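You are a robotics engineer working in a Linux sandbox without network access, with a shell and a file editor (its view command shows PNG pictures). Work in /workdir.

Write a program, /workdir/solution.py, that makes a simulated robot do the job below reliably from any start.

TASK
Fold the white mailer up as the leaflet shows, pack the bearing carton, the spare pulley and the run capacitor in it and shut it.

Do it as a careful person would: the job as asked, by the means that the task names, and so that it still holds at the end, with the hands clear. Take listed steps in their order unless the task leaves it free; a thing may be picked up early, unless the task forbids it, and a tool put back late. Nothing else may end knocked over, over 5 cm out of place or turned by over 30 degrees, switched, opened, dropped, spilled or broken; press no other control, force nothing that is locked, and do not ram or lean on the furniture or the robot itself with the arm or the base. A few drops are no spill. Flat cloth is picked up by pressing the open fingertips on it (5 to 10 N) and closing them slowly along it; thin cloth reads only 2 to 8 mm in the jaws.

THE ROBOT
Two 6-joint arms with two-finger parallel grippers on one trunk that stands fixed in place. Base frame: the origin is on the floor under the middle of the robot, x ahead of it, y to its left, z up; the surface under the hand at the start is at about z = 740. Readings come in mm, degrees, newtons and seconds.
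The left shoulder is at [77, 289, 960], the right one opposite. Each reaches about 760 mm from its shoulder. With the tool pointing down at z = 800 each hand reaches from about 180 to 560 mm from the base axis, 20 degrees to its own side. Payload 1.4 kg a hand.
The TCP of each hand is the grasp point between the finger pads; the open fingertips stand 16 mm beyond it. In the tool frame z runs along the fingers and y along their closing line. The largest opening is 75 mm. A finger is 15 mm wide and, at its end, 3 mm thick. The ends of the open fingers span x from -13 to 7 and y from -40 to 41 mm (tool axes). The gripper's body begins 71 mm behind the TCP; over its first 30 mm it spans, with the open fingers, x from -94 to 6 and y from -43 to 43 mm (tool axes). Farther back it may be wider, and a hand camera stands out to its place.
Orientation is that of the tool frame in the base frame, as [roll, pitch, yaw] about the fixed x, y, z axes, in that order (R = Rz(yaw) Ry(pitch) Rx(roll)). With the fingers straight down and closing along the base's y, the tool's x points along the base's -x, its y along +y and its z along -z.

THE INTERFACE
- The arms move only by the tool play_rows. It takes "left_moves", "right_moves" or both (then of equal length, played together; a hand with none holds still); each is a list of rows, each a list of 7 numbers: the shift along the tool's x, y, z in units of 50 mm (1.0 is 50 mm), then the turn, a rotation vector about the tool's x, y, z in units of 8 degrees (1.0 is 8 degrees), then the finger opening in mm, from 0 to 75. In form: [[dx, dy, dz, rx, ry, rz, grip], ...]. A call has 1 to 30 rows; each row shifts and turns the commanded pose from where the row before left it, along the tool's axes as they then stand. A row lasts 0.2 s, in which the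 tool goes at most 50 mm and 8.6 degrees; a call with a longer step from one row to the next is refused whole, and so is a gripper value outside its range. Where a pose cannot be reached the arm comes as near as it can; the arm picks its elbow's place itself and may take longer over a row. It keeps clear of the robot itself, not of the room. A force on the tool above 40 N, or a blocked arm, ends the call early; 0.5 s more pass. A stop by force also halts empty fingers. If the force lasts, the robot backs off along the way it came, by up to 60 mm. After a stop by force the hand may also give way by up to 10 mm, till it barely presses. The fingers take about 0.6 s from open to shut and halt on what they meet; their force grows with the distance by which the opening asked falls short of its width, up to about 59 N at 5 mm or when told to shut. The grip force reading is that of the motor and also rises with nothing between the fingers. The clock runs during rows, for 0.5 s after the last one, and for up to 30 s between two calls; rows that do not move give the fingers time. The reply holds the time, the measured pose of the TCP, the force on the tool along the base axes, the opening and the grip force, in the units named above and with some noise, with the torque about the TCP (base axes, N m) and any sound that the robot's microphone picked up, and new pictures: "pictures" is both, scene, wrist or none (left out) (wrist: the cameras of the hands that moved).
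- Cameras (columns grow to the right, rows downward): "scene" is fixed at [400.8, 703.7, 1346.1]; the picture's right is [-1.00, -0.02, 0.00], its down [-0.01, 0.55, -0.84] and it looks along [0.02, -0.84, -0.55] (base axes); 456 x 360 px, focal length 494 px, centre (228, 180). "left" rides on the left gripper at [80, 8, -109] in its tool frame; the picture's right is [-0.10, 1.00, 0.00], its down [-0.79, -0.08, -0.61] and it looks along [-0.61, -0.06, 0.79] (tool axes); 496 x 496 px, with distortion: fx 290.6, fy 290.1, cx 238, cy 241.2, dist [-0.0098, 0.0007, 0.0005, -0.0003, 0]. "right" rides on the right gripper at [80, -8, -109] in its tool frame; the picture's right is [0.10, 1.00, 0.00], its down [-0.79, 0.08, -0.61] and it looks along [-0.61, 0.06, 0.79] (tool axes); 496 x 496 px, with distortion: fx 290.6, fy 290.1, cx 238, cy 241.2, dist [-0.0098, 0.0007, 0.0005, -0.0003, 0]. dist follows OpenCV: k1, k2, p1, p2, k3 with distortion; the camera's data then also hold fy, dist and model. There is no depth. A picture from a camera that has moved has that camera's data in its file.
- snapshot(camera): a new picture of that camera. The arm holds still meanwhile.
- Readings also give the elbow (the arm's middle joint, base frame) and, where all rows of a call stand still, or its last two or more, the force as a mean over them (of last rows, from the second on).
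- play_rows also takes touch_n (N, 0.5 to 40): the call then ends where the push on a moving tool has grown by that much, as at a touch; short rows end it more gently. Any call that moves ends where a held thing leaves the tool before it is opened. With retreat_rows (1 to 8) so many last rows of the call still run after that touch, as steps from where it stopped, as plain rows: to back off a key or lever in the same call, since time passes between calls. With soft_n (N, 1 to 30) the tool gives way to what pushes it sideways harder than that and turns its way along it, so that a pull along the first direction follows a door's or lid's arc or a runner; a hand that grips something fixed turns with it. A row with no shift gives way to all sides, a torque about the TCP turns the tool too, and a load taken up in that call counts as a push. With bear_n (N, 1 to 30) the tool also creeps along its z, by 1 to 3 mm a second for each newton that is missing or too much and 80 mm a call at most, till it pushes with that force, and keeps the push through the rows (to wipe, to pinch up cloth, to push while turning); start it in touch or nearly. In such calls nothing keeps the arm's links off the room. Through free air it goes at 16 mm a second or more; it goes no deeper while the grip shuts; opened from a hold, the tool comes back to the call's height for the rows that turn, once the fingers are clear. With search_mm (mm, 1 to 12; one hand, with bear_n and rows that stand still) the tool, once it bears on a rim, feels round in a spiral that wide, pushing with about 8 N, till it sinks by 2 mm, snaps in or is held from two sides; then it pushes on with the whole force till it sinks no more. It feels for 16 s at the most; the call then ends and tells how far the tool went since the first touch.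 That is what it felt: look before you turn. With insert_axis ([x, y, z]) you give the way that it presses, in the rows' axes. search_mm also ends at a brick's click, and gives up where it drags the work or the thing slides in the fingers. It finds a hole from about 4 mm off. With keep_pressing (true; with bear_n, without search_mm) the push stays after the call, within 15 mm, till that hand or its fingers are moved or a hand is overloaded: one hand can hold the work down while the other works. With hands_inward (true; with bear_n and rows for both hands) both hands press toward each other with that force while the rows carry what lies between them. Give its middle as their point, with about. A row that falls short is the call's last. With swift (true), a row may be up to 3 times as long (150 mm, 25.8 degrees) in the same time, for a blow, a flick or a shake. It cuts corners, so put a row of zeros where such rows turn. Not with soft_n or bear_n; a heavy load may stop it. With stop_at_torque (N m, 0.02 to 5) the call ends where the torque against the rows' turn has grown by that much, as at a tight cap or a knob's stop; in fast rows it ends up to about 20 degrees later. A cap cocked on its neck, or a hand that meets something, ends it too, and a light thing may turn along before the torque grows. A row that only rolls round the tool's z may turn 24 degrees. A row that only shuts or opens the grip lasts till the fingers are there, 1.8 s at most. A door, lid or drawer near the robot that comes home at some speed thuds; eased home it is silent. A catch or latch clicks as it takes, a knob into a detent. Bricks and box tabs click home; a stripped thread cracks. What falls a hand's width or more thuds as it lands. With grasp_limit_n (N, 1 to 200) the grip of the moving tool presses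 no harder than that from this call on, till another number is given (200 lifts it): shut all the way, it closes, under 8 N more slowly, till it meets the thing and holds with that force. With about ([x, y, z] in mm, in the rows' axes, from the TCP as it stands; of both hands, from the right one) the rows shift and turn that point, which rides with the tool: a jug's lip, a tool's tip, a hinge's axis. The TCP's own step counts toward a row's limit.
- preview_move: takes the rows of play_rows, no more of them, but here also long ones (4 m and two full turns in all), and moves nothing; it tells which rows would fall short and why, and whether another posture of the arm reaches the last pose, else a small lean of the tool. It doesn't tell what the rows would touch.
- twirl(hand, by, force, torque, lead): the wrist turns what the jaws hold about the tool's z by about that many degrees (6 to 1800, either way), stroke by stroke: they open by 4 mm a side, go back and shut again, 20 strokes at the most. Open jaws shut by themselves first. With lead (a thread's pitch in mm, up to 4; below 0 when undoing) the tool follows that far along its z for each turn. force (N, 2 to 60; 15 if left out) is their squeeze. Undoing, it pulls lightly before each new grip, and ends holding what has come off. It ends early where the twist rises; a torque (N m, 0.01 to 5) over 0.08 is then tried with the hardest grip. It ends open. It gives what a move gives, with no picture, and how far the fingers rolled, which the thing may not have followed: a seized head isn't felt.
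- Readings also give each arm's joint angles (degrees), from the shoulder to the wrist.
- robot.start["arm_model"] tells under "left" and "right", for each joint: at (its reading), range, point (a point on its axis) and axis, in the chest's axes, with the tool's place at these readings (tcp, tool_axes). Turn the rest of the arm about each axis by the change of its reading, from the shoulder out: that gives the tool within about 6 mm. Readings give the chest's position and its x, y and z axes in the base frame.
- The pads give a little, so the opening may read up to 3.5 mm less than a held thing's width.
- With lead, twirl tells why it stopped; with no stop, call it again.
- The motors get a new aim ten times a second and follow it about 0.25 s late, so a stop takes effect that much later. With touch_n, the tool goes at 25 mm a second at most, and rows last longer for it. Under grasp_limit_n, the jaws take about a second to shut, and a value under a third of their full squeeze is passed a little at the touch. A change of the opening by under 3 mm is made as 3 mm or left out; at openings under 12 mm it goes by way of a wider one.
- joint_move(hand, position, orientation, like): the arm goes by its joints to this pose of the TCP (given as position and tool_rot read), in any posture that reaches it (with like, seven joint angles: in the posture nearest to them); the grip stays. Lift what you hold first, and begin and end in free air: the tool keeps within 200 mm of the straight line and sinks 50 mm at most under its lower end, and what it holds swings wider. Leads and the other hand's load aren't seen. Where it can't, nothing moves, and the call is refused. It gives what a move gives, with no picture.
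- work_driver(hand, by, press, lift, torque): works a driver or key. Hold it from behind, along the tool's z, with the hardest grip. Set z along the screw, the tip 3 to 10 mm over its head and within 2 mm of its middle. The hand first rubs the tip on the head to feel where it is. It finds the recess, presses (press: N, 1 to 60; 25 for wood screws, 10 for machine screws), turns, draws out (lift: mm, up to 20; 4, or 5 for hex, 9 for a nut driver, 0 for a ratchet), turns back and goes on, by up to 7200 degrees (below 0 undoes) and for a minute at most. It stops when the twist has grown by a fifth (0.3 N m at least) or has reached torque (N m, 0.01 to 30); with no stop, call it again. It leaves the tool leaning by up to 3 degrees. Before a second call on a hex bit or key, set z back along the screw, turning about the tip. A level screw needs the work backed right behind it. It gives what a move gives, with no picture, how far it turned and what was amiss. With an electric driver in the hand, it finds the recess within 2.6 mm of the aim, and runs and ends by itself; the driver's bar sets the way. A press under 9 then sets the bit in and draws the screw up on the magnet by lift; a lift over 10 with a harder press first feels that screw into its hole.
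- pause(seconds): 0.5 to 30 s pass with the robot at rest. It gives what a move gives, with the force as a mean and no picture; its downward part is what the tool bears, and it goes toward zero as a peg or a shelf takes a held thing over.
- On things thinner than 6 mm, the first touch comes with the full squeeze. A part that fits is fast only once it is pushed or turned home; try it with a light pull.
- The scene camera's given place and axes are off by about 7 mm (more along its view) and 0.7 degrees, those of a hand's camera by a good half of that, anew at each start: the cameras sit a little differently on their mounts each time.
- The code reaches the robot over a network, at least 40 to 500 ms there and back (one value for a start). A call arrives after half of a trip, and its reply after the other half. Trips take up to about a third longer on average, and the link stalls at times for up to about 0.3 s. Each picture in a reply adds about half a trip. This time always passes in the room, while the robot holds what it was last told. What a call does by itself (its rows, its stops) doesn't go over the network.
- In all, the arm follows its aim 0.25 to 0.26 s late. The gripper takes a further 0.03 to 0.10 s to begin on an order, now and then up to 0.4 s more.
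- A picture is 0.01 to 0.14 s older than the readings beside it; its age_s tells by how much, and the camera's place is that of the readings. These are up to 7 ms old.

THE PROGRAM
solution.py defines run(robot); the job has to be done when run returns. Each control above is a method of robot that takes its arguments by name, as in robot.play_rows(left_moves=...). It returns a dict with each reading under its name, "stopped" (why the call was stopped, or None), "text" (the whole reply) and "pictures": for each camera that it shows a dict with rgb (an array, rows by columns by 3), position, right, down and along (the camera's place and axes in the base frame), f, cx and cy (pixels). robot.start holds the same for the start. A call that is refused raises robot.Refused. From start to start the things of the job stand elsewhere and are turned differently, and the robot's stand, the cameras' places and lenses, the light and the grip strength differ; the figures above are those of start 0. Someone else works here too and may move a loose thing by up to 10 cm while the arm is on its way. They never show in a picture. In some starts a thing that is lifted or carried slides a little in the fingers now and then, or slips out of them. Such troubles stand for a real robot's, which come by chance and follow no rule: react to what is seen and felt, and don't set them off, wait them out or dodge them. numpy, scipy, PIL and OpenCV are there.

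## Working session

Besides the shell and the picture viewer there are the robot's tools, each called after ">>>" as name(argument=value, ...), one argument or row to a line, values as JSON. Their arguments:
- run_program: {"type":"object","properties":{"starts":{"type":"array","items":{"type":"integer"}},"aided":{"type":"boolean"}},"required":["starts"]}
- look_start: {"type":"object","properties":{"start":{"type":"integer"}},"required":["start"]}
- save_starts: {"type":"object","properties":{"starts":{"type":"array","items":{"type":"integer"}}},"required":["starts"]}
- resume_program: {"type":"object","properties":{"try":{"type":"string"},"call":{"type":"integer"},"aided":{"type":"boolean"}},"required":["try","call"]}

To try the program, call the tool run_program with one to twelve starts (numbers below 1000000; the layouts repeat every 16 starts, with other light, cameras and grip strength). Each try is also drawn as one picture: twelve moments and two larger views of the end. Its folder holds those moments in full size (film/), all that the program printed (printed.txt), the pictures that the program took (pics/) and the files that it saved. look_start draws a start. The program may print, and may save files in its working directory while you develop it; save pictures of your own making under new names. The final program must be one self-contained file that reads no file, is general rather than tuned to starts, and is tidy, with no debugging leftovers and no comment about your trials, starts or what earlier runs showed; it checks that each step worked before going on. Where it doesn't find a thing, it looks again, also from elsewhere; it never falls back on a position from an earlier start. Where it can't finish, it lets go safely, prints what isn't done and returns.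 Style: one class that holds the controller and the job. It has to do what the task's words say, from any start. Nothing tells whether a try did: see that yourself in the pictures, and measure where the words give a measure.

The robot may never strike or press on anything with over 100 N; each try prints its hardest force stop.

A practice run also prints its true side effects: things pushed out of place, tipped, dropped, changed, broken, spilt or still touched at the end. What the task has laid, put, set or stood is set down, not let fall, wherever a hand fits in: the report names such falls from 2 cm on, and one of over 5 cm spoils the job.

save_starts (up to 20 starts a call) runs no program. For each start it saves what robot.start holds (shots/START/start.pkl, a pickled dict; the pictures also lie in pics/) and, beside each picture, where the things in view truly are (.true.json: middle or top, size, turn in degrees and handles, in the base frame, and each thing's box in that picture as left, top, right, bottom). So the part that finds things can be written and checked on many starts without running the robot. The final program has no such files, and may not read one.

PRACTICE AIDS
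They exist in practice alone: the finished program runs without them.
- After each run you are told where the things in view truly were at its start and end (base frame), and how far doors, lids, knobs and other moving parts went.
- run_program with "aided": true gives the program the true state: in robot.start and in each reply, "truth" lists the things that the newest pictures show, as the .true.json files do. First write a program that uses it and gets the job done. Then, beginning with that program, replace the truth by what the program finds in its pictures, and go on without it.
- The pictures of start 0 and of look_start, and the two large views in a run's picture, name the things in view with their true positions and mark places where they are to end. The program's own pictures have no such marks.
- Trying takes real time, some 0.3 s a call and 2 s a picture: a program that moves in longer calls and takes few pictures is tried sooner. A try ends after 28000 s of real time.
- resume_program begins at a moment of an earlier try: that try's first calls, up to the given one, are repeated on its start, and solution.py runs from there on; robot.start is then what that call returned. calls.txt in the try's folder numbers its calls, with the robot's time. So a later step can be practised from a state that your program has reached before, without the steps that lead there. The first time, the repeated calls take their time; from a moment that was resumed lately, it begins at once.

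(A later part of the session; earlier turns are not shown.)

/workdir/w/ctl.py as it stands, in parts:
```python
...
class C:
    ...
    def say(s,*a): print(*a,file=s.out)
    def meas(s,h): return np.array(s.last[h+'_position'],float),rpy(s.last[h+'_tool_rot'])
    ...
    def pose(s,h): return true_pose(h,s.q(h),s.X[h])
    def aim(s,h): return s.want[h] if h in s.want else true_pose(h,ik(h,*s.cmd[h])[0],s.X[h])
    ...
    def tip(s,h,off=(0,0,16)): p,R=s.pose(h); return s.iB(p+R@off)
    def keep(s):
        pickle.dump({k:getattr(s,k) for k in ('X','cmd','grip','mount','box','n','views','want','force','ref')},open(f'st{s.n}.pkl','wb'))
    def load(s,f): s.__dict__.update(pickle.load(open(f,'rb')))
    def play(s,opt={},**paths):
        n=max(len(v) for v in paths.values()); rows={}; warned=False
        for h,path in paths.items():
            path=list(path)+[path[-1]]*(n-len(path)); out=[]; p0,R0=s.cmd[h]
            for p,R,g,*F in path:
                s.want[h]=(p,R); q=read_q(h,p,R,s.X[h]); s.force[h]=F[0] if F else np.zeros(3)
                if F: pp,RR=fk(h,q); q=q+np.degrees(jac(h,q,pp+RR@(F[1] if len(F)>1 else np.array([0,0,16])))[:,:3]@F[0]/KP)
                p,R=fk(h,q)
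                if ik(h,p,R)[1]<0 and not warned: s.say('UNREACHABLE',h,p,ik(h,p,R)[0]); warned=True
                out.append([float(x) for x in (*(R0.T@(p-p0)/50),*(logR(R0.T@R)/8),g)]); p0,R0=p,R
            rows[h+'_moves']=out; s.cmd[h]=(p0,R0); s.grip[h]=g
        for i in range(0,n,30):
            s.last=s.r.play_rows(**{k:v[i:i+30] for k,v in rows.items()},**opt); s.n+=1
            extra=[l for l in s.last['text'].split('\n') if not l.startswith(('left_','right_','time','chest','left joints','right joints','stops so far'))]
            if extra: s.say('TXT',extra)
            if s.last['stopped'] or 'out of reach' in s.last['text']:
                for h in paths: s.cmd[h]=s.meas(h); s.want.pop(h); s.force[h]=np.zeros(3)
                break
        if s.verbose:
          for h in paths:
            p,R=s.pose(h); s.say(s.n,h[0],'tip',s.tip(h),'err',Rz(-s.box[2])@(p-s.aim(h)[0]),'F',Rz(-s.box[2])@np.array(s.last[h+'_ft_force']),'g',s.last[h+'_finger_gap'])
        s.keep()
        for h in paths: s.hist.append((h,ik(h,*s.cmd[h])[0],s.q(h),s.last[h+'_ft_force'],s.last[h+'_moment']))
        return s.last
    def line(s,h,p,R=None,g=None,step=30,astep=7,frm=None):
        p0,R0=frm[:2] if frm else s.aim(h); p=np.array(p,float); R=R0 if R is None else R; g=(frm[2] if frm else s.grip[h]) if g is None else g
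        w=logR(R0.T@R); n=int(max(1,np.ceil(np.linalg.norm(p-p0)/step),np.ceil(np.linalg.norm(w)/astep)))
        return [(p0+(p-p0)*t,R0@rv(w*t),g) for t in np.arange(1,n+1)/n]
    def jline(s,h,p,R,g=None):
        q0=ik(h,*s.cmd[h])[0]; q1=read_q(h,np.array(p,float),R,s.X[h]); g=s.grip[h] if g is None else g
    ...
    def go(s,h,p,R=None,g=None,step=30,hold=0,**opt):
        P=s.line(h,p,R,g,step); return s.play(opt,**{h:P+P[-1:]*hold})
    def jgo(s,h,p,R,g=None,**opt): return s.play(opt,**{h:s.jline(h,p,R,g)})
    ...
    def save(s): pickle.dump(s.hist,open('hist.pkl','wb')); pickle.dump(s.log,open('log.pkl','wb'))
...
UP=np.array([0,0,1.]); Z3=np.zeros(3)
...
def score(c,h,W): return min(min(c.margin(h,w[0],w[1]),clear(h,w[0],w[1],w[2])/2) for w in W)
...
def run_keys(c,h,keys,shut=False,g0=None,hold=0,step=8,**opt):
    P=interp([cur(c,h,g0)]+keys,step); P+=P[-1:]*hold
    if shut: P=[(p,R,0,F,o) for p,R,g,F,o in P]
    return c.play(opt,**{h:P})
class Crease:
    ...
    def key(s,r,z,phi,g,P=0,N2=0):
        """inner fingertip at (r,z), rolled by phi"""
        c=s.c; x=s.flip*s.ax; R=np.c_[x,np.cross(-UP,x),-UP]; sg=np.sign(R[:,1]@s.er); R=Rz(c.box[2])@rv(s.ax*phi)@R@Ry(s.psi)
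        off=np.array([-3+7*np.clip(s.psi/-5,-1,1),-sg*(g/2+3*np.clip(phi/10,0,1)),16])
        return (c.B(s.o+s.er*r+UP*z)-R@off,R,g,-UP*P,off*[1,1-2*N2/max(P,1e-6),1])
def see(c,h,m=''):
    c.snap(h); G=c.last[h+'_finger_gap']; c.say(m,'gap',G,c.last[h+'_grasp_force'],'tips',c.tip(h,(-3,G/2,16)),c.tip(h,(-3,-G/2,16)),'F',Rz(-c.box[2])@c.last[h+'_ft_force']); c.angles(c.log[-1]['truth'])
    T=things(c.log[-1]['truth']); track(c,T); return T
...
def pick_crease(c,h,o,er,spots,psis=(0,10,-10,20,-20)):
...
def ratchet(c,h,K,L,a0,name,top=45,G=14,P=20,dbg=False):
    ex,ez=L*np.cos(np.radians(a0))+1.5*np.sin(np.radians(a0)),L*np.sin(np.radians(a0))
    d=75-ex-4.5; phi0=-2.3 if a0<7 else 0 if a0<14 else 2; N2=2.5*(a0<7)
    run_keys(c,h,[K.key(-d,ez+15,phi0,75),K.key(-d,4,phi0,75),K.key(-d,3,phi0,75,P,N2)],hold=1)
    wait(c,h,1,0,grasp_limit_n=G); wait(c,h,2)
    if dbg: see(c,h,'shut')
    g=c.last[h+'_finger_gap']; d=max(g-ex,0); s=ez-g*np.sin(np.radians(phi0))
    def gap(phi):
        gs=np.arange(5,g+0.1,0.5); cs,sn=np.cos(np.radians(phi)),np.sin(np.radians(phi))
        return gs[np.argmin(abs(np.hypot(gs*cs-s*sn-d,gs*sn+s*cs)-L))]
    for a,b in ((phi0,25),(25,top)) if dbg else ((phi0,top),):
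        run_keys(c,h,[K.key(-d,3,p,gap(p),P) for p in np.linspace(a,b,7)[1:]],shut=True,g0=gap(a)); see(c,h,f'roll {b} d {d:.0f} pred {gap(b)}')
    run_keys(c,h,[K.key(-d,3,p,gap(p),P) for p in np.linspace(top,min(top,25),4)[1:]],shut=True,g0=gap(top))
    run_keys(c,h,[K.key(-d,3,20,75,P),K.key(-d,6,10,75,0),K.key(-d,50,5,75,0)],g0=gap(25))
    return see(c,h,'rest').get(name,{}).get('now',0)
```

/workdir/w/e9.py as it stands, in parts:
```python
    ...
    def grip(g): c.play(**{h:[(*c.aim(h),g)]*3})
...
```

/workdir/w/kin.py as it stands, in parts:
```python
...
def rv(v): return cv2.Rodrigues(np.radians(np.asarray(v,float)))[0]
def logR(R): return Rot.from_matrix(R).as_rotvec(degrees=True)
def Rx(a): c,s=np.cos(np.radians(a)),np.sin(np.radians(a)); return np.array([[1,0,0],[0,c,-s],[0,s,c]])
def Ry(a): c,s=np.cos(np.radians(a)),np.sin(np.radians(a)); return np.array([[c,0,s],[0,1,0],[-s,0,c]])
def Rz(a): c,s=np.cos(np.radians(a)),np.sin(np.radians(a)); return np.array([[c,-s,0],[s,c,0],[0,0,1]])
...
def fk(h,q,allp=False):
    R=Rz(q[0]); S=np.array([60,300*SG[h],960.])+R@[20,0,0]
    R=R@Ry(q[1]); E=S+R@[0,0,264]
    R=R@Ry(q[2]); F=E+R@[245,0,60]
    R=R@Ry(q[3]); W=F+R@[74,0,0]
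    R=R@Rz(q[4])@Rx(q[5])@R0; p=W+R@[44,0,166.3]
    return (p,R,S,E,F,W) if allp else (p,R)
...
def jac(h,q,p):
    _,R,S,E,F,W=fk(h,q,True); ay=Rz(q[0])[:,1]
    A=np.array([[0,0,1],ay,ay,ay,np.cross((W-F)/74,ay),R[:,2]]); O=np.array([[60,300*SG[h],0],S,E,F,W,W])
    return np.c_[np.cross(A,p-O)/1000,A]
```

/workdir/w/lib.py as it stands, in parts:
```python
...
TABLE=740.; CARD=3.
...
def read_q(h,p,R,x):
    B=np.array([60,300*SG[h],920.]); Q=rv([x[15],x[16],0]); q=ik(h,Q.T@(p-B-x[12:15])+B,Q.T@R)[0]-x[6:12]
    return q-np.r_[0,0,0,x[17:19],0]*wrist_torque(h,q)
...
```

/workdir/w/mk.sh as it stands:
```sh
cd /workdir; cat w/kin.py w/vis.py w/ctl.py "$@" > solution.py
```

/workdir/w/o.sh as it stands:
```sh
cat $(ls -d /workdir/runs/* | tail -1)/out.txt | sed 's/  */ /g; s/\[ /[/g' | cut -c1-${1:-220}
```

>>> resume_program(
  try="018_start0",
  call=69,
  aided=true,
)

```text
start 0: the program ran to its end; ended at 135 s after 18 calls; force stops 0; side effects: none; picture: runs/019_start0/film.png
truly, at the start (base frame, mm): white mailer middle [374.0, -138.0, 741.0], turned -129.0 degrees; bearing carton middle [509.0, 118.0, 749.0], turned 107.0 degrees; white mailer inside top [377.0, -140.0, 743.0], turned -129.0 degrees; spare pulley middle [564.0, -58.0, 749.0], turned -30.0 degrees; run capacitor middle [620.0, 89.0, 750.0], turned -49.0 degrees; white mailer right outer wall middle [296.0, -235.0, 741.0], turned to -0.0 degrees (shut 90.0, open 0.0); white mailer back wall middle [445.0, -195.0, 741.0], turned to -0.0 degrees (shut 90.0, open 0.0); white mailer left front ear middle [378.0, 9.0, 741.0], turned to -0.0 degrees (shut 90.0, open 0.0); white mailer right back ear middle [371.0, -284.0, 741.0], turned to 0.0 degrees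 (shut 90.0, open 0.0); white mailer right wall top middle [274.0, -262.0, 741.0], turned to 0.0 degrees (shut 90.0, open 0.0); white mailer front wall middle [304.0, -81.0, 741.0], turned to 0.0 degrees (shut 90.0, open 0.0); white mailer right front ear middle [232.0, -172.0, 741.0], turned to -0.0 degrees (shut 90.0, open 0.0); white mailer right inner wall middle [252.0, -289.0, 741.0], turned to 0.0 degrees (shut 90.0, open 0.0); white mailer left outer wall middle [453.0, -40.0, 741.0], turned to -0.0 degrees (shut 90.0, open 0.0); white mailer lid middle [514.0, -250.0, 741.0], turned to -0.0 degrees (shut 90.0, open 0.0); white mailer right lid wing middle [448.0, -333.0, 741.0], turned to 0.0 degrees (shut 90.0, open 0.0)
truly, at the end (base frame, mm): white mailer middle [373.0, -135.0, 742.0], turned -129.0 degrees; bearing carton middle [509.0, 118.0, 749.0], turned 107.0 degrees; white mailer inside top [376.0, -138.0, 743.0], turned -129.0 degrees; spare pulley middle [564.0, -58.0, 749.0], turned -30.0 degrees; run capacitor middle [620.0, 89.0, 750.0], turned -49.0 degrees; white mailer front wall middle [315.0, -88.0, 768.0], turned to 58.2 degrees (shut 90.0, open 0.0); white mailer right front ear middle [242.0, -178.0, 767.0], turned to 0.0 degrees (shut 90.0, open 0.0); white mailer right outer wall middle [295.0, -232.0, 742.0], turned to 0.6 degrees (shut 90.0, open 0.0); white mailer right wall top middle [273.0, -259.0, 742.0], turned to -0.1 degrees (shut 90.0, open 0.0); white mailer left front ear middle [388.0, 2.0, 767.0], turned to -0.0 degrees (shut 90.0, open 0.0); white mailer right inner wall middle [251.0, -286.0, 742.0], turned to -0.1 degrees (shut 90.0, open 0.0); white mailer back wall middle [444.0, -192.0, 742.0], turned to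 -0.0 degrees (shut 90.0, open 0.0); white mailer right back ear middle [369.0, -282.0, 742.0], turned to 0.0 degrees (shut 90.0, open 0.0); white mailer left outer wall middle [452.0, -38.0, 742.0], turned to 0.4 degrees (shut 90.0, open 0.0); white mailer left wall top middle [474.0, -11.0, 742.0], turned to -0.1 degrees (shut 90.0, open 0.0); white mailer left back ear middle [516.0, -101.0, 742.0], turned to 0.3 degrees (shut 90.0, open 0.0)
truly, parts that move: white mailer right outer wall turns from 90 (shut) to 0 (open) degrees: -0 at the start, -0 to 0.6 on the way, 0.6 at the end; white mailer back wall turns from 90 (shut) to 0 (open) degrees: -0 at the start, -0.2 to -0 on the way, -0 at the end; white mailer left front ear turns from 90 (shut) to 0 (open) degrees: -0 at the start, -0 to -0 on the way, -0 at the end; white mailer right back ear turns from 90 (shut) to 0 (open) degrees: 0 at the start, 0 to 0 on the way, 0 at the end; white mailer right wall top turns from 90 (shut) to 0 (open) degrees: 0 at the start, -0.1 to 0 on the way, -0.1 at the end; white mailer front wall turns from 90 (shut) to 0 (open) degrees: 0 at the start, 0 to 115.7 on the way, 58.2 at the end; white mailer right front ear turns from 90 (shut) to 0 (open) degrees: -0 at the start, -0 to -0 on the way, 0 at the end; white mailer right inner wall turns from 90 (shut) to 0 (open) degrees: 0 at the start, -0.1 to 0 on the way, -0.1 at the end
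```

```bash
cd /workdir; sh w/o.sh 300
```

```text
pick 12.0 (-40, -1, 0)
shut d=17 gap 40.2 3.4 tips [40.8 -83.7 1. ] [40.5 -43.6 3.3] F [-0. -1.4 21.4]
 # 73 [374.0, -136.0, 741.0] -129.0 0 fw=62
roll 12 gap 18.6 1.7 tips [40.1 -61.2 7.2] [39.8 -42.9 4.1] F [-1.6 0.9 22.9]
 # 75 [374.0, -136.0, 741.0] -129.0 0 fw=95
rest gap 74.7 0.0 tips [42.8 -118.5 81.6] [43.1 -45. 68.3] F [-0.3 -0.3 -1. ]
 # 77 [374.0, -136.0, 742.0] -129.0 0 fw=46
shut d=27 gap 45.9 2.9 tips [40. -80.2 1.6] [39.7 -34.3 3.6] F [-0.2 -0. 21.7]
 # 81 [373.0, -135.0, 741.0] -129.0 0 fw=67
roll 12 gap 27.0 6.3 tips [39.7 -59.1 8.2] [39.2 -32.4 3.9] F [0.3 1. 21. ]
 # 83 [373.0, -135.0, 741.0] -129.0 0 fw=97
roll 24 gap 22.5 7.9 tips [39.1 -51.8 12.5] [38.7 -31. 3.7] F [-0.1 0.4 22.5]
 # 85 [373.0, -135.0, 741.0] -129.0 0 fw=116
rest gap 74.7 0.1 tips [41.1 -109.7 81.2] [40.9 -36.2 67.9] F [-0. 1.3 0.2]
 # 87 [373.0, -135.0, 742.0] -129.0 0 fw=58
```

```bash
cd /workdir
cat >> w/ctl.py <<'E'
def cs(a): return np.cos(np.radians(a)),np.sin(np.radians(a))
def close_fold(c,h,K,L,a0,name,goal,P=20,top=48):
    ex,ez=L*cs(a0)[0]+1.5*cs(a0)[1],L*cs(a0)[1]; d=min(75-ex-4,L+3)
    amax=min(goal,90+top+np.degrees(np.arcsin(min(1,(d*cs(top)[0]-3)/L))) if d>25 else 128)
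    run_keys(c,h,[K.key(-d,ez+12,2,75),K.key(-d,4,2,75),K.key(-d,3,2,75,P)],hold=1); W=[]
    for a in np.linspace(a0,amax,14)[1:]:
        phi=np.clip((a-max(a0,45))*1.0,2,top); b=a-phi
        g=d*cs(phi)[0]+(L*cs(b)[0]+1.5*cs(b)[1] if b<90 else (1.5+d*cs(phi)[1]*cs(b)[0])/cs(b)[1])+1.5*cs(phi)[1]
        W.append(K.key(-d,3,phi,min(g,75),P))
    run_keys(c,h,W,hold=2,grasp_limit_n=20); see(c,h,f'fold d {d:.0f} to {amax:.0f} g {g:.0f}')
    run_keys(c,h,[K.key(-d,3,top-10,45,P),K.key(-d,3,10,75,P),K.key(-d,6,2,75,0),K.key(-d,L+15,2,75,0)])
    return see(c,h,'rest').get(name,{}).get('now',0)
def fold_flat(c,h,K,L,a,name,rest):
    for i in range(9):
        if a>=rest-3: break
        a=ratchet(c,h,K,L,a,name,top=20 if a<3 else 48) if a<27 else close_fold(c,h,K,L,a,name,(rest+8.3)/0.59+3)
    return a
E
cat > w/e13.py <<'E'
def run(robot):
    c=C(robot); c.load('/workdir/runs/019_start0/st87.pkl'); h='right'; c.verbose=False; c.box=c.ref+[373,-135,-129]
    K=pick_crease(c,h,[0,-59,0],[0,-1,0],(-40,),(0,))
    fold_flat(c,h,K,62.6,58,'front wall',92)
    for s,nm in ((1,'right'),(-1,'left')):
        K=pick_crease(c,h,[90*s,85,0],[s,0,0],(0,))
        p,R=c.aim(h); c.go(h,p+[0,0,30]); c.jgo(h,*K.key(-16,100,0,75)[:3])
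        fold_flat(c,h,K,54.5,0,nm+' back ear',86)
    c.save()
E
sh w/mk.sh w/e13.py
```

```text
(no output)
```

>>> resume_program(
  try="019_start0",
  call=87,
  aided=true,
)

```text
start 0: the program crashed; ended at 227 s after 33 calls; force stops 1, the hardest at 43 N; side effects: sk box right back ear is still touched; picture: runs/020_start0/film.png
truly, at the start (base frame, mm): white mailer middle [374.0, -138.0, 741.0], turned -129.0 degrees; bearing carton middle [509.0, 118.0, 749.0], turned 107.0 degrees; white mailer inside top [377.0, -140.0, 743.0], turned -129.0 degrees; spare pulley middle [564.0, -58.0, 749.0], turned -30.0 degrees; run capacitor middle [620.0, 89.0, 750.0], turned -49.0 degrees; white mailer right outer wall middle [296.0, -235.0, 741.0], turned to -0.0 degrees (shut 90.0, open 0.0); white mailer back wall middle [445.0, -195.0, 741.0], turned to -0.0 degrees (shut 90.0, open 0.0); white mailer left front ear middle [378.0, 9.0, 741.0], turned to -0.0 degrees (shut 90.0, open 0.0); white mailer right back ear middle [371.0, -284.0, 741.0], turned to 0.0 degrees (shut 90.0, open 0.0); white mailer right wall top middle [274.0, -262.0, 741.0], turned to 0.0 degrees (shut 90.0, open 0.0); white mailer front wall middle [304.0, -81.0, 741.0], turned to 0.0 degrees (shut 90.0, open 0.0); white mailer right front ear middle [232.0, -172.0, 741.0], turned to -0.0 degrees (shut 90.0, open 0.0); white mailer right inner wall middle [252.0, -289.0, 741.0], turned to 0.0 degrees (shut 90.0, open 0.0); white mailer left outer wall middle [453.0, -40.0, 741.0], turned to -0.0 degrees (shut 90.0, open 0.0); white mailer lid middle [514.0, -250.0, 741.0], turned to -0.0 degrees (shut 90.0, open 0.0); white mailer right lid wing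 middle [448.0, -333.0, 741.0], turned to 0.0 degrees (shut 90.0, open 0.0)
truly, at the end (base frame, mm): white mailer middle [384.0, -142.0, 742.0], turned -128.0 degrees; bearing carton middle [509.0, 118.0, 749.0], turned 107.0 degrees; spare pulley middle [564.0, -58.0, 749.0], turned -30.0 degrees; run capacitor middle [620.0, 89.0, 750.0], turned -49.0 degrees; white mailer right back ear middle [382.0, -288.0, 741.0], turned to -0.0 degrees (shut 90.0, open 0.0); white mailer right lid wing middle [460.0, -336.0, 742.0], turned to 0.7 degrees (shut 90.0, open 0.0); white mailer right outer wall middle [307.0, -240.0, 742.0], turned to 0.1 degrees (shut 90.0, open 0.0); white mailer right wall top middle [285.0, -267.0, 742.0], turned to -0.1 degrees (shut 90.0, open 0.0); white mailer right inner wall middle [264.0, -294.0, 742.0], turned to -0.1 degrees (shut 90.0, open 0.0); white mailer back wall middle [455.0, -198.0, 742.0], turned to -0.0 degrees (shut 90.0, open 0.0); white mailer lid middle [525.0, -253.0, 741.0], turned to 0.0 degrees (shut 90.0, open 0.0); white mailer tuck flap middle [592.0, -306.0, 742.0], turned to 0.0 degrees (shut 90.0, open 0.0); white mailer left back ear middle [526.0, -106.0, 742.0], turned to 0.4 degrees (shut 90.0, open 0.0); white mailer left lid wing middle [591.0, -171.0, 742.0], turned to 0.4 degrees (shut 90.0, open 0.0); leaflet middle [583.0, -465.0, 883.0], turned -135.0 degrees; white mailer left outer wall middle [462.0, -44.0, 742.0], turned to 0.1 degrees (shut 90.0, open 0.0)
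truly, parts that move: white mailer right outer wall turns from 90 (shut) to 0 (open) degrees: -0 at the start, -0 to 0.6 on the way, 0.1 at the end; white mailer back wall turns from 90 (shut) to 0 (open) degrees: -0 at the start, -0.3 to 0.1 on the way, -0 at the end; white mailer left front ear turns from 90 (shut) to 0 (open) degrees: -0 at the start, -75.9 to -0 on the way, -36.3 at the end; white mailer right back ear turns from 90 (shut) to 0 (open) degrees: 0 at the start, -0.8 to 0.7 on the way, -0 at the end; white mailer right wall top turns from 90 (shut) to 0 (open) degrees: 0 at the start, -0.1 to 0 on the way, -0.1 at the end; white mailer front wall turns from 90 (shut) to 0 (open) degrees: 0 at the start, 0 to 162.2 on the way, 90.5 at the end; white mailer right front ear turns from 90 (shut) to 0 (open) degrees: -0 at the start, -75.9 to -0 on the way, -36.3 at the end; white mailer right inner wall turns from 90 (shut) to 0 (open) degrees: 0 at the start, -0.1 to 0 on the way, -0.1 at the end
Traceback (most recent call last):
  File "solution.py", line 313, in run
    fold_flat(c,h,K,54.5,0,nm+' back ear',86)
    ~~~~~~~~~^^^^^^^^^^^^^^^^^^^^^^^^^^^^^^^^
  File "solution.py", line 304, in fold_flat
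    a=ratchet(c,h,K,L,a,name,top=20 if a<3 else 48) if a<27 else close_fold(c,h,K,L,a,name,(rest+8.3)/0.59+3)
      ~~~~~~~^^^^^^^^^^^^^^^^^^^^^^^^^^^^^^^^^^^^^^
  File "solution.py", line 285, in ratchet
    run_keys(c,h,[K.key(-d,3,p,gap(p),P) for p in np.linspace(a,b,7)[1:]],shut=True,g0=gap(a)); see(c,h,f'roll {b} d {d:.0f} pred {gap(b)}')
                               ~~~^^^
  File "solution.py", line 283, in gap
    return gs[np.argmin(abs(np.hypot(gs*cs-s*sn-d,gs*sn+s*cs)-L))]
              ~~~~~~~~~^^^^^^^^^^^^^^^^^^^^^^^^^^^^^^^^^^^^^^^^^^
ValueError: attempt to get argmin of an empty sequence
```

```bash
cd /workdir; sh w/o.sh 150
```

```text
pick 12.0 (-40, -1, 0)
TXT ['stopped in row 23 (right hand): the held thing left the tool; the commanded pose is now the measured one']
fold d 37 to 158 g 17 gap 16.5 1.2 tips [40.4 -47.1 28.9] [40.9 -36.9 16. ] F [0.1 -0. 2.5]
 # 90 [377.0, -141.0, 741.0] -130.0 0 fw=125
rest gap 75.0 0.1 tips [43.3 -93.5 63.8] [41.3 -18.5 64. ] F [1.3 0.6 0.3]
 # 92 [380.0, -144.0, 741.0] -130.0 0 fw=70
fold d 49 to 166 g 16 gap 20.7 7.7 tips [35.4 -27.3 18.2] [34.9 -13.8 2.5] F [-1.8 -2.9 18.2]
 # 95 [380.0, -144.0, 741.0] -130.0 0 fw=144 lfe=-18 rfe=-18
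rest gap 75.0 0.0 tips [42.6 -80.9 63.6] [40.9 -5.9 63.9] F [0.3 0.3 -0.4]
 # 97 [381.0, -145.0, 742.0] -130.0 0 fw=78 lfe=-3 rfe=-3
fold d 56 to 172 g 13 gap 19.8 8.6 tips [35. -19.2 20.1] [34.6 -6.5 5. ] F [-1.1 -2.2 20.7]
 # 100 [381.0, -144.0, 741.0] -130.0 0 fw=149 lfe=-28 rfe=-28
rest gap 75.0 0.0 tips [42.1 -73.7 63.8] [40.1 1.3 64.3] F [-0.4 -0.2 -0.3]
 # 102 [381.0, -145.0, 742.0] -130.0 0 fw=84 lfe=-11 rfe=-11
fold d 63 to 173 g 12 gap 13.2 8.0 tips [34.2 -7.7 13.8] [33.8 0.9 3.8] F [1.2 -2.7 19.8]
 # 105 [381.0, -145.0, 741.0] -130.0 0 fw=162 lfe=-76 rfe=-76
rest gap 74.7 0.0 tips [40.9 -67.3 64.6] [38.9 7.4 65.3] F [-0.4 -0.2 -1.2]
 # 107 [382.0, -145.0, 741.0] -130.0 0 fw=90 lfe=-36 rfe=-36
pick -1.2944376690548154 (0, 1, -20)
roll 20 d 0 pred 50.5 gap 23.4 0.0 tips [90. 104.3 7.4] [112.4 104.7 14.1] F [-0.6 -3.2 24. ]
 # 114 [382.0, -146.0, 742.0] -130.0 0 
rest gap 75.0 0.0 tips [85.3 101.1 44.4] [160.2 102.9 48.5] F [-0.1 -0.3 -0.5]
 # 117 [380.0, -147.0, 742.0] -129.0 0 rbe=1 rlw=1
TXT ['stopped in row 1 (right hand): the force on the tool passed its limit at 43 N (the readings are from after the stop); the commanded pose is now 
```

```bash
cd /workdir
tail -n 6 runs/020_start0/out.txt | cut -c1-400; tail -n 9 runs/020_start0/calls.txt | cut -c1-200; ls runs/020_start0/film runs/020_start0/pics | head -50
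```

```text
pick -1.2944376690548154 (0, 1, -20)
roll 20 d 0 pred 50.5 gap 23.4 0.0 tips [ 90.  104.3   7.4] [112.4 104.7  14.1] F [-0.6 -3.2 24. ]
   # 114 [382.0, -146.0, 742.0] -130.0 0 
rest gap 75.0 0.0 tips [ 85.3 101.1  44.4] [160.2 102.9  48.5] F [-0.1 -0.3 -0.5]
   # 117 [380.0, -147.0, 742.0] -129.0 0 rbe=1 rlw=1
TXT ['stopped in row 1 (right hand): the force on the tool passed its limit at 43 N (the readings are from after the stop); the commanded pose is now the measured one']
112 210.1 s play_rows
113 211.8 s play_rows
114 211.9 s snapshot
115 213.3 s play_rows
116 217.3 s play_rows
117 217.3 s snapshot
118 221.2 s play_rows
119 222.6 s play_rows
120 227.2 s play_rows
runs/020_start0/film:
00_105s.png
01_111s.png
02_119s.png
03_135s.png
04_145s.png
05_156s.png
06_167s.png
07_177s.png
08_187s.png
09_212s.png
10_227s.png
11_227s.png

runs/020_start0/pics:
113_right.json
113_right.png
117_right.json
117_right.png
119_right.json
119_right.png
123_right.json
123_right.png
126_right.json
126_right.png
130_right.json
130_right.png
132_right.json
132_right.png
136_right.json
136_right.png
139_right.json
139_right.png
147_right.json
147_right.png
150_right.json
150_right.png
```

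View /workdir/runs/020_start0/film.png

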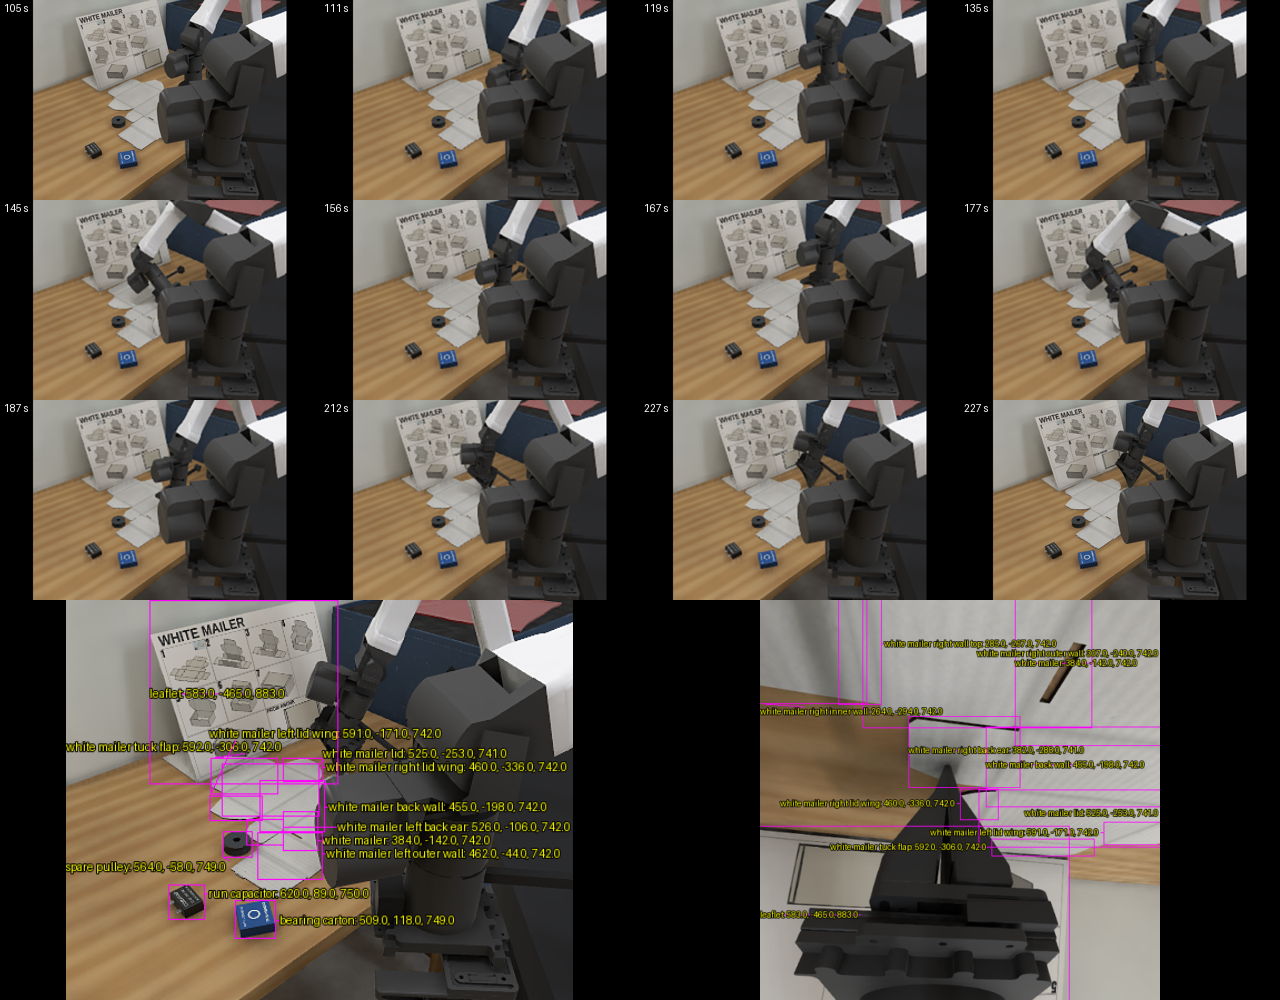

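```bash
cd /workdir
python3 - <<'E'
s=open('/workdir/w/ctl.py').read()
a=s.index("    def play(s"); b=s.index("    def line(s")
s=s[:a]+'''    def play(s,opt={},**paths):
        n=max(len(v) for v in paths.values()); paths={h:list(p)+[p[-1]]*(n-len(p)) for h,p in paths.items()}; i=0; s.slip=False; s.halt=None
        while i<n:
            rows={}
            for h,path in paths.items():
                out=[]; p0,R0=s.cmd[h]
                for p,R,g,*F in path[i:i+27]:
                    s.want[h]=(p,R); q=read_q(h,p,R,s.X[h]); s.force[h]=F[0] if F else np.zeros(3)
                    if F: pp,RR=fk(h,q); q=q+np.degrees(jac(h,q,pp+RR@(F[1] if len(F)>1 else np.array([0,0,16])))[:,:3]@F[0]/KP)
                    p,R=fk(h,q); w=logR(R0.T@R); k=int(max(1,np.ceil(np.linalg.norm(p-p0)/48),np.ceil(np.linalg.norm(w)/8.4))); d=(p-p0)/k
                    for j in range(k): out.append([float(x) for x in (*(R0.T@d/50),*(w/8/k),g)]); R0=R0@rv(w/k)
                    p0,R0=p,R
                rows[h+'_moves']=out; s.cmd[h]=(p0,R0); s.grip[h]=g
            m=max(map(len,rows.values())); extra=m-len(path[i:i+27])
            for v in rows.values(): v+=[[0]*6+v[-1][6:]]*(m-len(v))
            s.last=s.r.play_rows(**rows,**opt); s.n+=1; i0=i; i+=27
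            txt=[l for l in s.last['text'].split('\\n') if not l.startswith(('left_','right_','time','chest','left joints','right joints','stops so far'))]
            if txt: s.say('TXT',s.n,txt)
            if s.last['stopped'] or 'out of reach' in s.last['text']:
                for h in paths: s.cmd[h]=s.meas(h); s.want.pop(h); s.force[h]=np.zeros(3)
                if 'left the tool' in s.last['text']: s.slip=True; i=min(n-1,i0+max(0,int(re.search(r'row (\\d+)',s.last['text'])[1])-1-extra))
                else: s.halt=s.last['text']; break
        if s.verbose:
          for h in paths:
            p,R=s.pose(h); s.say(s.n,h[0],'tip',s.tip(h),'err',Rz(-s.box[2])@(p-s.aim(h)[0]),'F',Rz(-s.box[2])@np.array(s.last[h+'_ft_force']),'g',s.last[h+'_finger_gap'])
        s.keep()
        return s.last
'''+s[b:]
s="import re\n"+s
s=s.replace("g=c.last[h+'_finger_gap']; d=max(g-ex,0); s=ez","g=c.last[h+'_finger_gap']\n    if g<ex-8: run_keys(c,h,[K.key(-d,4,phi0,75),K.key(-d,50,5,75)],g0=75); return see(c,h,'missed').get(name,{}).get('now',0)\n    d=max(g-ex,0); s=ez")
s+='''
TIP=np.array([-3,0,16.])
def grip_key(c,P,n,z,flip,g,F=Z3,side=0,box=None):
    """fingertips at P (box frame), closing along n, pointing along z; side=+-1: the finger on the +-n side is at P"""
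    n=np.array(n,float); z=np.array(z,float); z=z/np.linalg.norm(z); n=n-z*(n@z); y=flip*n/np.linalg.norm(n); b=c.box if box is None else box; Rb=Rz(b[2]); R=Rb@np.c_[np.cross(y,z),y,z]
    off=TIP+[0,side*flip*g/2,0]
    return (Rb@np.array(P,float)+[b[0],b[1],TABLE]-R@off,R,g,Rb@np.array(F,float),off)
def best_of(c,h,cands,make,pen=lambda *a:0):
    sc=[min(score(c,h,make(*a)),12)-pen(*a) for a in cands]; i=int(np.argmax(sc)); c.say('best',round(sc[i],1),cands[i]); return cands[i]
def goto(c,h,key,lift=60,**opt):
    p,R=c.aim(h); run_keys(c,h,[(p+UP*lift,R,c.grip[h],Z3,TIP)],step=30); c.jgo(h,*key[:3],**opt)
def lean(pitch,side=0): return Rx(pitch)@Ry(side)@-UP
def move_box(c,h,to,fw=84):
    mk=lambda X,f,sd,g=0,z=42,box=None:grip_key(c,[X,-59-z*cs(fw)[0],z],[0,1,0],Rx(90-fw)@lean(0,sd),f,g,box=box)
    a=best_of(c,h,[(X,f,sd) for X in(40,-40) for f in(1,-1) for sd in(0,15,-15,30,-30)],lambda *a:[mk(*a),mk(*a,box=to)],lambda X,f,sd:abs(sd)/10)
    goto(c,h,mk(*a,40,90),20); run_keys(c,h,[mk(*a,40),mk(*a,0)],hold=2,grasp_limit_n=40)
    run_keys(c,h,[mk(*a,box=c.box+(to-c.box)*t) for t in (.25,.5,.75,1)],hold=2,step=10); c.box=np.array(to,float)
    run_keys(c,h,[mk(*a,40),mk(*a,40,90)]); return see(c,h,'moved')
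def raise_back(c,h,s,a0,e0,p0,a1):
    """grasp the standing back ear, tool pitched p0, and turn the back wall from a0 to a1"""
    def mk(a,g,up=0,e=90,F=Z3):
        Rw=Rx(a); Re=Ry(-s*(e-90)); z=Rw@Re@Rx(-a0)@lean(p0)
        return grip_key(c,np.array([90*s,59,1.5])+Rw@Re@[0,27,34]-z*up,Rw@Re@[1,0,0],z,f,g,F)
    for f in (1,-1):
        if (Rz(-c.box[2])@mk(a0,0)[1])[1,0]<0: break
    c.say('score',score(c,h,[mk(a0,40),mk(a1,0)]))
    run_keys(c,h,[mk(a0,40,55,e0)],step=20); run_keys(c,h,[mk(a0,40,0,e0),mk(a0,0,0,e0)],hold=2,grasp_limit_n=200); see(c,h,'ear')
    run_keys(c,h,[mk(a,0,F=[0,0,-2]) for a in np.linspace(a0,a1,10)],hold=2); see(c,h,'raised')
    return mk
'''
open('/workdir/w/ctl.py','w').write(s)
E
cat > w/e14.py <<'E'
def run(robot):
    c=C(robot); c.load('/workdir/runs/020_start0/st102.pkl'); h='right'; c.verbose=False; c.box=c.ref+[381,-145,-130]
    move_box(c,h,np.array([390,-140,-100.]))
    K=pick_crease(c,h,[90,82,0],[1,0,0],(0,))
    goto(c,h,K.key(-16,100,0,75),20)
    a=fold_flat(c,h,K,54.5,0,'right back ear',84)
    c.say('n',c.n); c.save()
E
sh w/mk.sh w/e14.py
```

```text
(no output)
```

>>> resume_program(
  try="020_start0",
  call=102,
  aided=true,
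)

```text
start 0: the program ran to its end; ended at 318 s after 68 calls; force stops 0; side effects: none; picture: runs/021_start0/film.png
truly, at the start (base frame, mm): white mailer middle [374.0, -138.0, 741.0], turned -129.0 degrees; bearing carton middle [509.0, 118.0, 749.0], turned 107.0 degrees; white mailer inside top [377.0, -140.0, 743.0], turned -129.0 degrees; spare pulley middle [564.0, -58.0, 749.0], turned -30.0 degrees; run capacitor middle [620.0, 89.0, 750.0], turned -49.0 degrees; white mailer right outer wall middle [296.0, -235.0, 741.0], turned to -0.0 degrees (shut 90.0, open 0.0); white mailer back wall middle [445.0, -195.0, 741.0], turned to -0.0 degrees (shut 90.0, open 0.0); white mailer left front ear middle [378.0, 9.0, 741.0], turned to -0.0 degrees (shut 90.0, open 0.0); white mailer right back ear middle [371.0, -284.0, 741.0], turned to 0.0 degrees (shut 90.0, open 0.0); white mailer right wall top middle [274.0, -262.0, 741.0], turned to 0.0 degrees (shut 90.0, open 0.0); white mailer front wall middle [304.0, -81.0, 741.0], turned to 0.0 degrees (shut 90.0, open 0.0); white mailer right front ear middle [232.0, -172.0, 741.0], turned to -0.0 degrees (shut 90.0, open 0.0); white mailer right inner wall middle [252.0, -289.0, 741.0], turned to 0.0 degrees (shut 90.0, open 0.0); white mailer left outer wall middle [453.0, -40.0, 741.0], turned to -0.0 degrees (shut 90.0, open 0.0); white mailer lid middle [514.0, -250.0, 741.0], turned to -0.0 degrees (shut 90.0, open 0.0); white mailer right lid wing middle [448.0, -333.0, 741.0], turned to 0.0 degrees (shut 90.0, open 0.0)
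truly, at the end (base frame, mm): white mailer middle [403.0, -125.0, 742.0], turned -103.0 degrees; bearing carton middle [509.0, 118.0, 749.0], turned 107.0 degrees; spare pulley middle [565.0, -21.0, 749.0], turned -29.0 degrees; run capacitor middle [620.0, 89.0, 750.0], turned -49.0 degrees; white mailer right back ear middle [465.0, -254.0, 755.0], turned to 31.5 degrees (shut 90.0, open 0.0); white mailer right lid wing middle [555.0, -268.0, 742.0], turned to 0.8 degrees (shut 90.0, open 0.0); white mailer right outer wall middle [375.0, -247.0, 742.0], turned to 0.0 degrees (shut 90.0, open 0.0); white mailer back wall middle [491.0, -145.0, 741.0], turned to 0.0 degrees (shut 90.0, open 0.0); white mailer right wall top middle [367.0, -281.0, 742.0], turned to -0.0 degrees (shut 90.0, open 0.0); white mailer right inner wall middle [360.0, -315.0, 742.0], turned to -0.0 degrees (shut 90.0, open 0.0); white mailer lid middle [578.0, -165.0, 742.0], turned to 0.0 degrees (shut 90.0, open 0.0); white mailer tuck flap middle [661.0, -184.0, 742.0], turned to -0.0 degrees (shut 90.0, open 0.0); white mailer left back ear middle [516.0, -32.0, 742.0], turned to 0.2 degrees (shut 90.0, open 0.0); white mailer left lid wing middle [602.0, -62.0, 742.0], turned to 0.3 degrees (shut 90.0, open 0.0); leaflet middle [588.0, -470.0, 883.0], turned -136.0 degrees; white mailer left outer wall middle [431.0, -3.0, 742.0], turned to -0.0 degrees (shut 90.0, open 0.0)
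truly, parts that move: white mailer right outer wall turns from 90 (shut) to 0 (open) degrees: -0 at the start, -0 to 0.6 on the way, 0 at the end; white mailer back wall turns from 90 (shut) to 0 (open) degrees: -0 at the start, -0.2 to 0.1 on the way, 0 at the end; white mailer left front ear turns from 90 (shut) to 0 (open) degrees: -0 at the start, -28.3 to -0 on the way, -10.8 at the end; white mailer right back ear turns from 90 (shut) to 0 (open) degrees: 0 at the start, -0.3 to 69.8 on the way, 31.5 at the end; white mailer right wall top turns from 90 (shut) to 0 (open) degrees: 0 at the start, 0 to 0 on the way, -0 at the end; white mailer front wall turns from 90 (shut) to 0 (open) degrees: 0 at the start, 0 to 149 on the way, 77.1 at the end; white mailer right front ear turns from 90 (shut) to 0 (open) degrees: -0 at the start, -28.3 to -0 on the way, -10.8 at the end; white mailer right inner wall turns from 90 (shut) to 0 (open) degrees: 0 at the start, -0.1 to 0 on the way, -0 at the end
```

```bash
cd /workdir; sh w/o.sh 170
```

```text
best 12.0 (40, -1, 0)
moved gap 39.6 0.0 tips [45.7 -81.5 71.1] [44.6 -42.4 77.7] F [0.3 -0.7 -0.7]
 # 108 [393.0, -147.0, 742.0] -102.0 0 fw=77 lbe=1 lfe=-11 rfe=-11
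pick 6.0 (0, 1, -20)
roll 20 d 0 pred 47.0 gap 20.4 0.0 tips [94.8 121.9 7.8] [114.2 121.3 14. ] F [-0.8 0.8 17.9]
 # 115 [394.0, -147.0, 742.0] -102.0 0 lbe=1
rest gap 74.4 0.1 tips [89.6 98.4 46.1] [163.8 100.3 52.1] F [-0.3 0.4 -0.7]
 # 118 [394.0, -146.0, 742.0] -102.0 0 lbe=1 rlw=1
missed gap 74.4 0.0 tips [75.1 97.5 46.4] [149.3 99.4 52.1] F [-0.1 -0.5 -0.7]
 # 123 [394.0, -148.0, 742.0] -102.0 0 lbe=1 rlw=1
missed gap 74.4 0.0 tips [75.1 97.7 45.9] [149.2 99.7 51.6] F [0.4 -0.7 -1. ]
 # 128 [394.0, -150.0, 742.0] -102.0 0 lbe=1 rlw=1
missed gap 74.7 0.0 tips [74. 98.7 47. ] [148.4 100.6 52.9] F [-0.6 1.1 -0.6]
 # 133 [394.0, -153.0, 742.0] -102.0 0 lbe=1 rlw=1
roll 20 d 12 pred 65.0 gap 57.9 7.4 tips [84.4 103.7 7.6] [138.5 103.8 28.2] F [-0.3 -2.7 24.8]
 # 138 [394.0, -153.0, 742.0] -102.0 0 lbe=1 rbe=26 rlw=1
rest gap 74.4 0.1 tips [78.1 97.9 46.7] [152.2 99.7 52.9] F [-1.7 2.6 -1.4]
 # 141 [394.0, -150.0, 742.0] -101.0 0 lbe=1 rbe=8 rlw=1
roll 48 d 19 pred 62.5 gap 50.1 14.8 tips [84.1 105.6 7. ] [115.9 103.3 45.6] F [3.1 -0.3 18.9]
 # 146 [395.0, -147.0, 742.0] -102.0 0 lbe=1 rbe=59 rlw=1
rest gap 75.0 0.2 tips [68.9 100.3 47.3] [143.6 102.2 53.4] F [0.2 0.5 0.6]
 # 149 [398.0, -140.0, 742.0] -103.0 0 lbe=1 rbe=16 rlw=1
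roll 48 d 21 pred 60.5 gap 48.9 10.0 tips [84.1 105.5 6.8] [115. 103.7 44.7] F [3.1 1. 18.5]
 # 154 [398.0, -140.0, 742.0] -103.0 0 lbe=1 rbe=69 rlw=1
rest gap 74.7 0.1 tips [67.3 99.9 46.7] [141.7 101.6 52.6] F [-1.2 -0.3 0.2]
 # 157 [399.0, -137.0, 742.0] -103.0 0 rbe=33 rlw=1
fold d 24 to 128 g 28 gap 49.5 15.6 tips [78.9 103.9 6.1] [108.4 102.7 45.9] F [3.4 -1.7 21.7]
 # 160 [401.0, -132.0, 742.0] -103.0 0 rbe=58 rlw=1
rest gap 75.0 0.0 tips [66.2 97.6 64.3] [141.2 99.5 66.7] F [0.5 -0.4 -0.8]
 # 162 [402.0, -129.0, 742.0] -103.0 0 rbe=19 rlw=1
roll 48 d 22 pred 59.5 gap 48.9 9.9 tips [83. 106.4 6.5] [113.7 104.5 44.6] F [2.9 -0.8 18.1]
 # 167 [402.0, -128.0, 742.0] -103.0 0 rbe=70 rlw=1
rest gap 75.0 0.1 tips [66.3 99.6 47.4] [141.1 101.4 53.2] F [-1.3 2.5 -0.6]
 # 170 [403.0, -125.0, 742.0] -103.0 0 rbe=32 rlw=1
n 170
```

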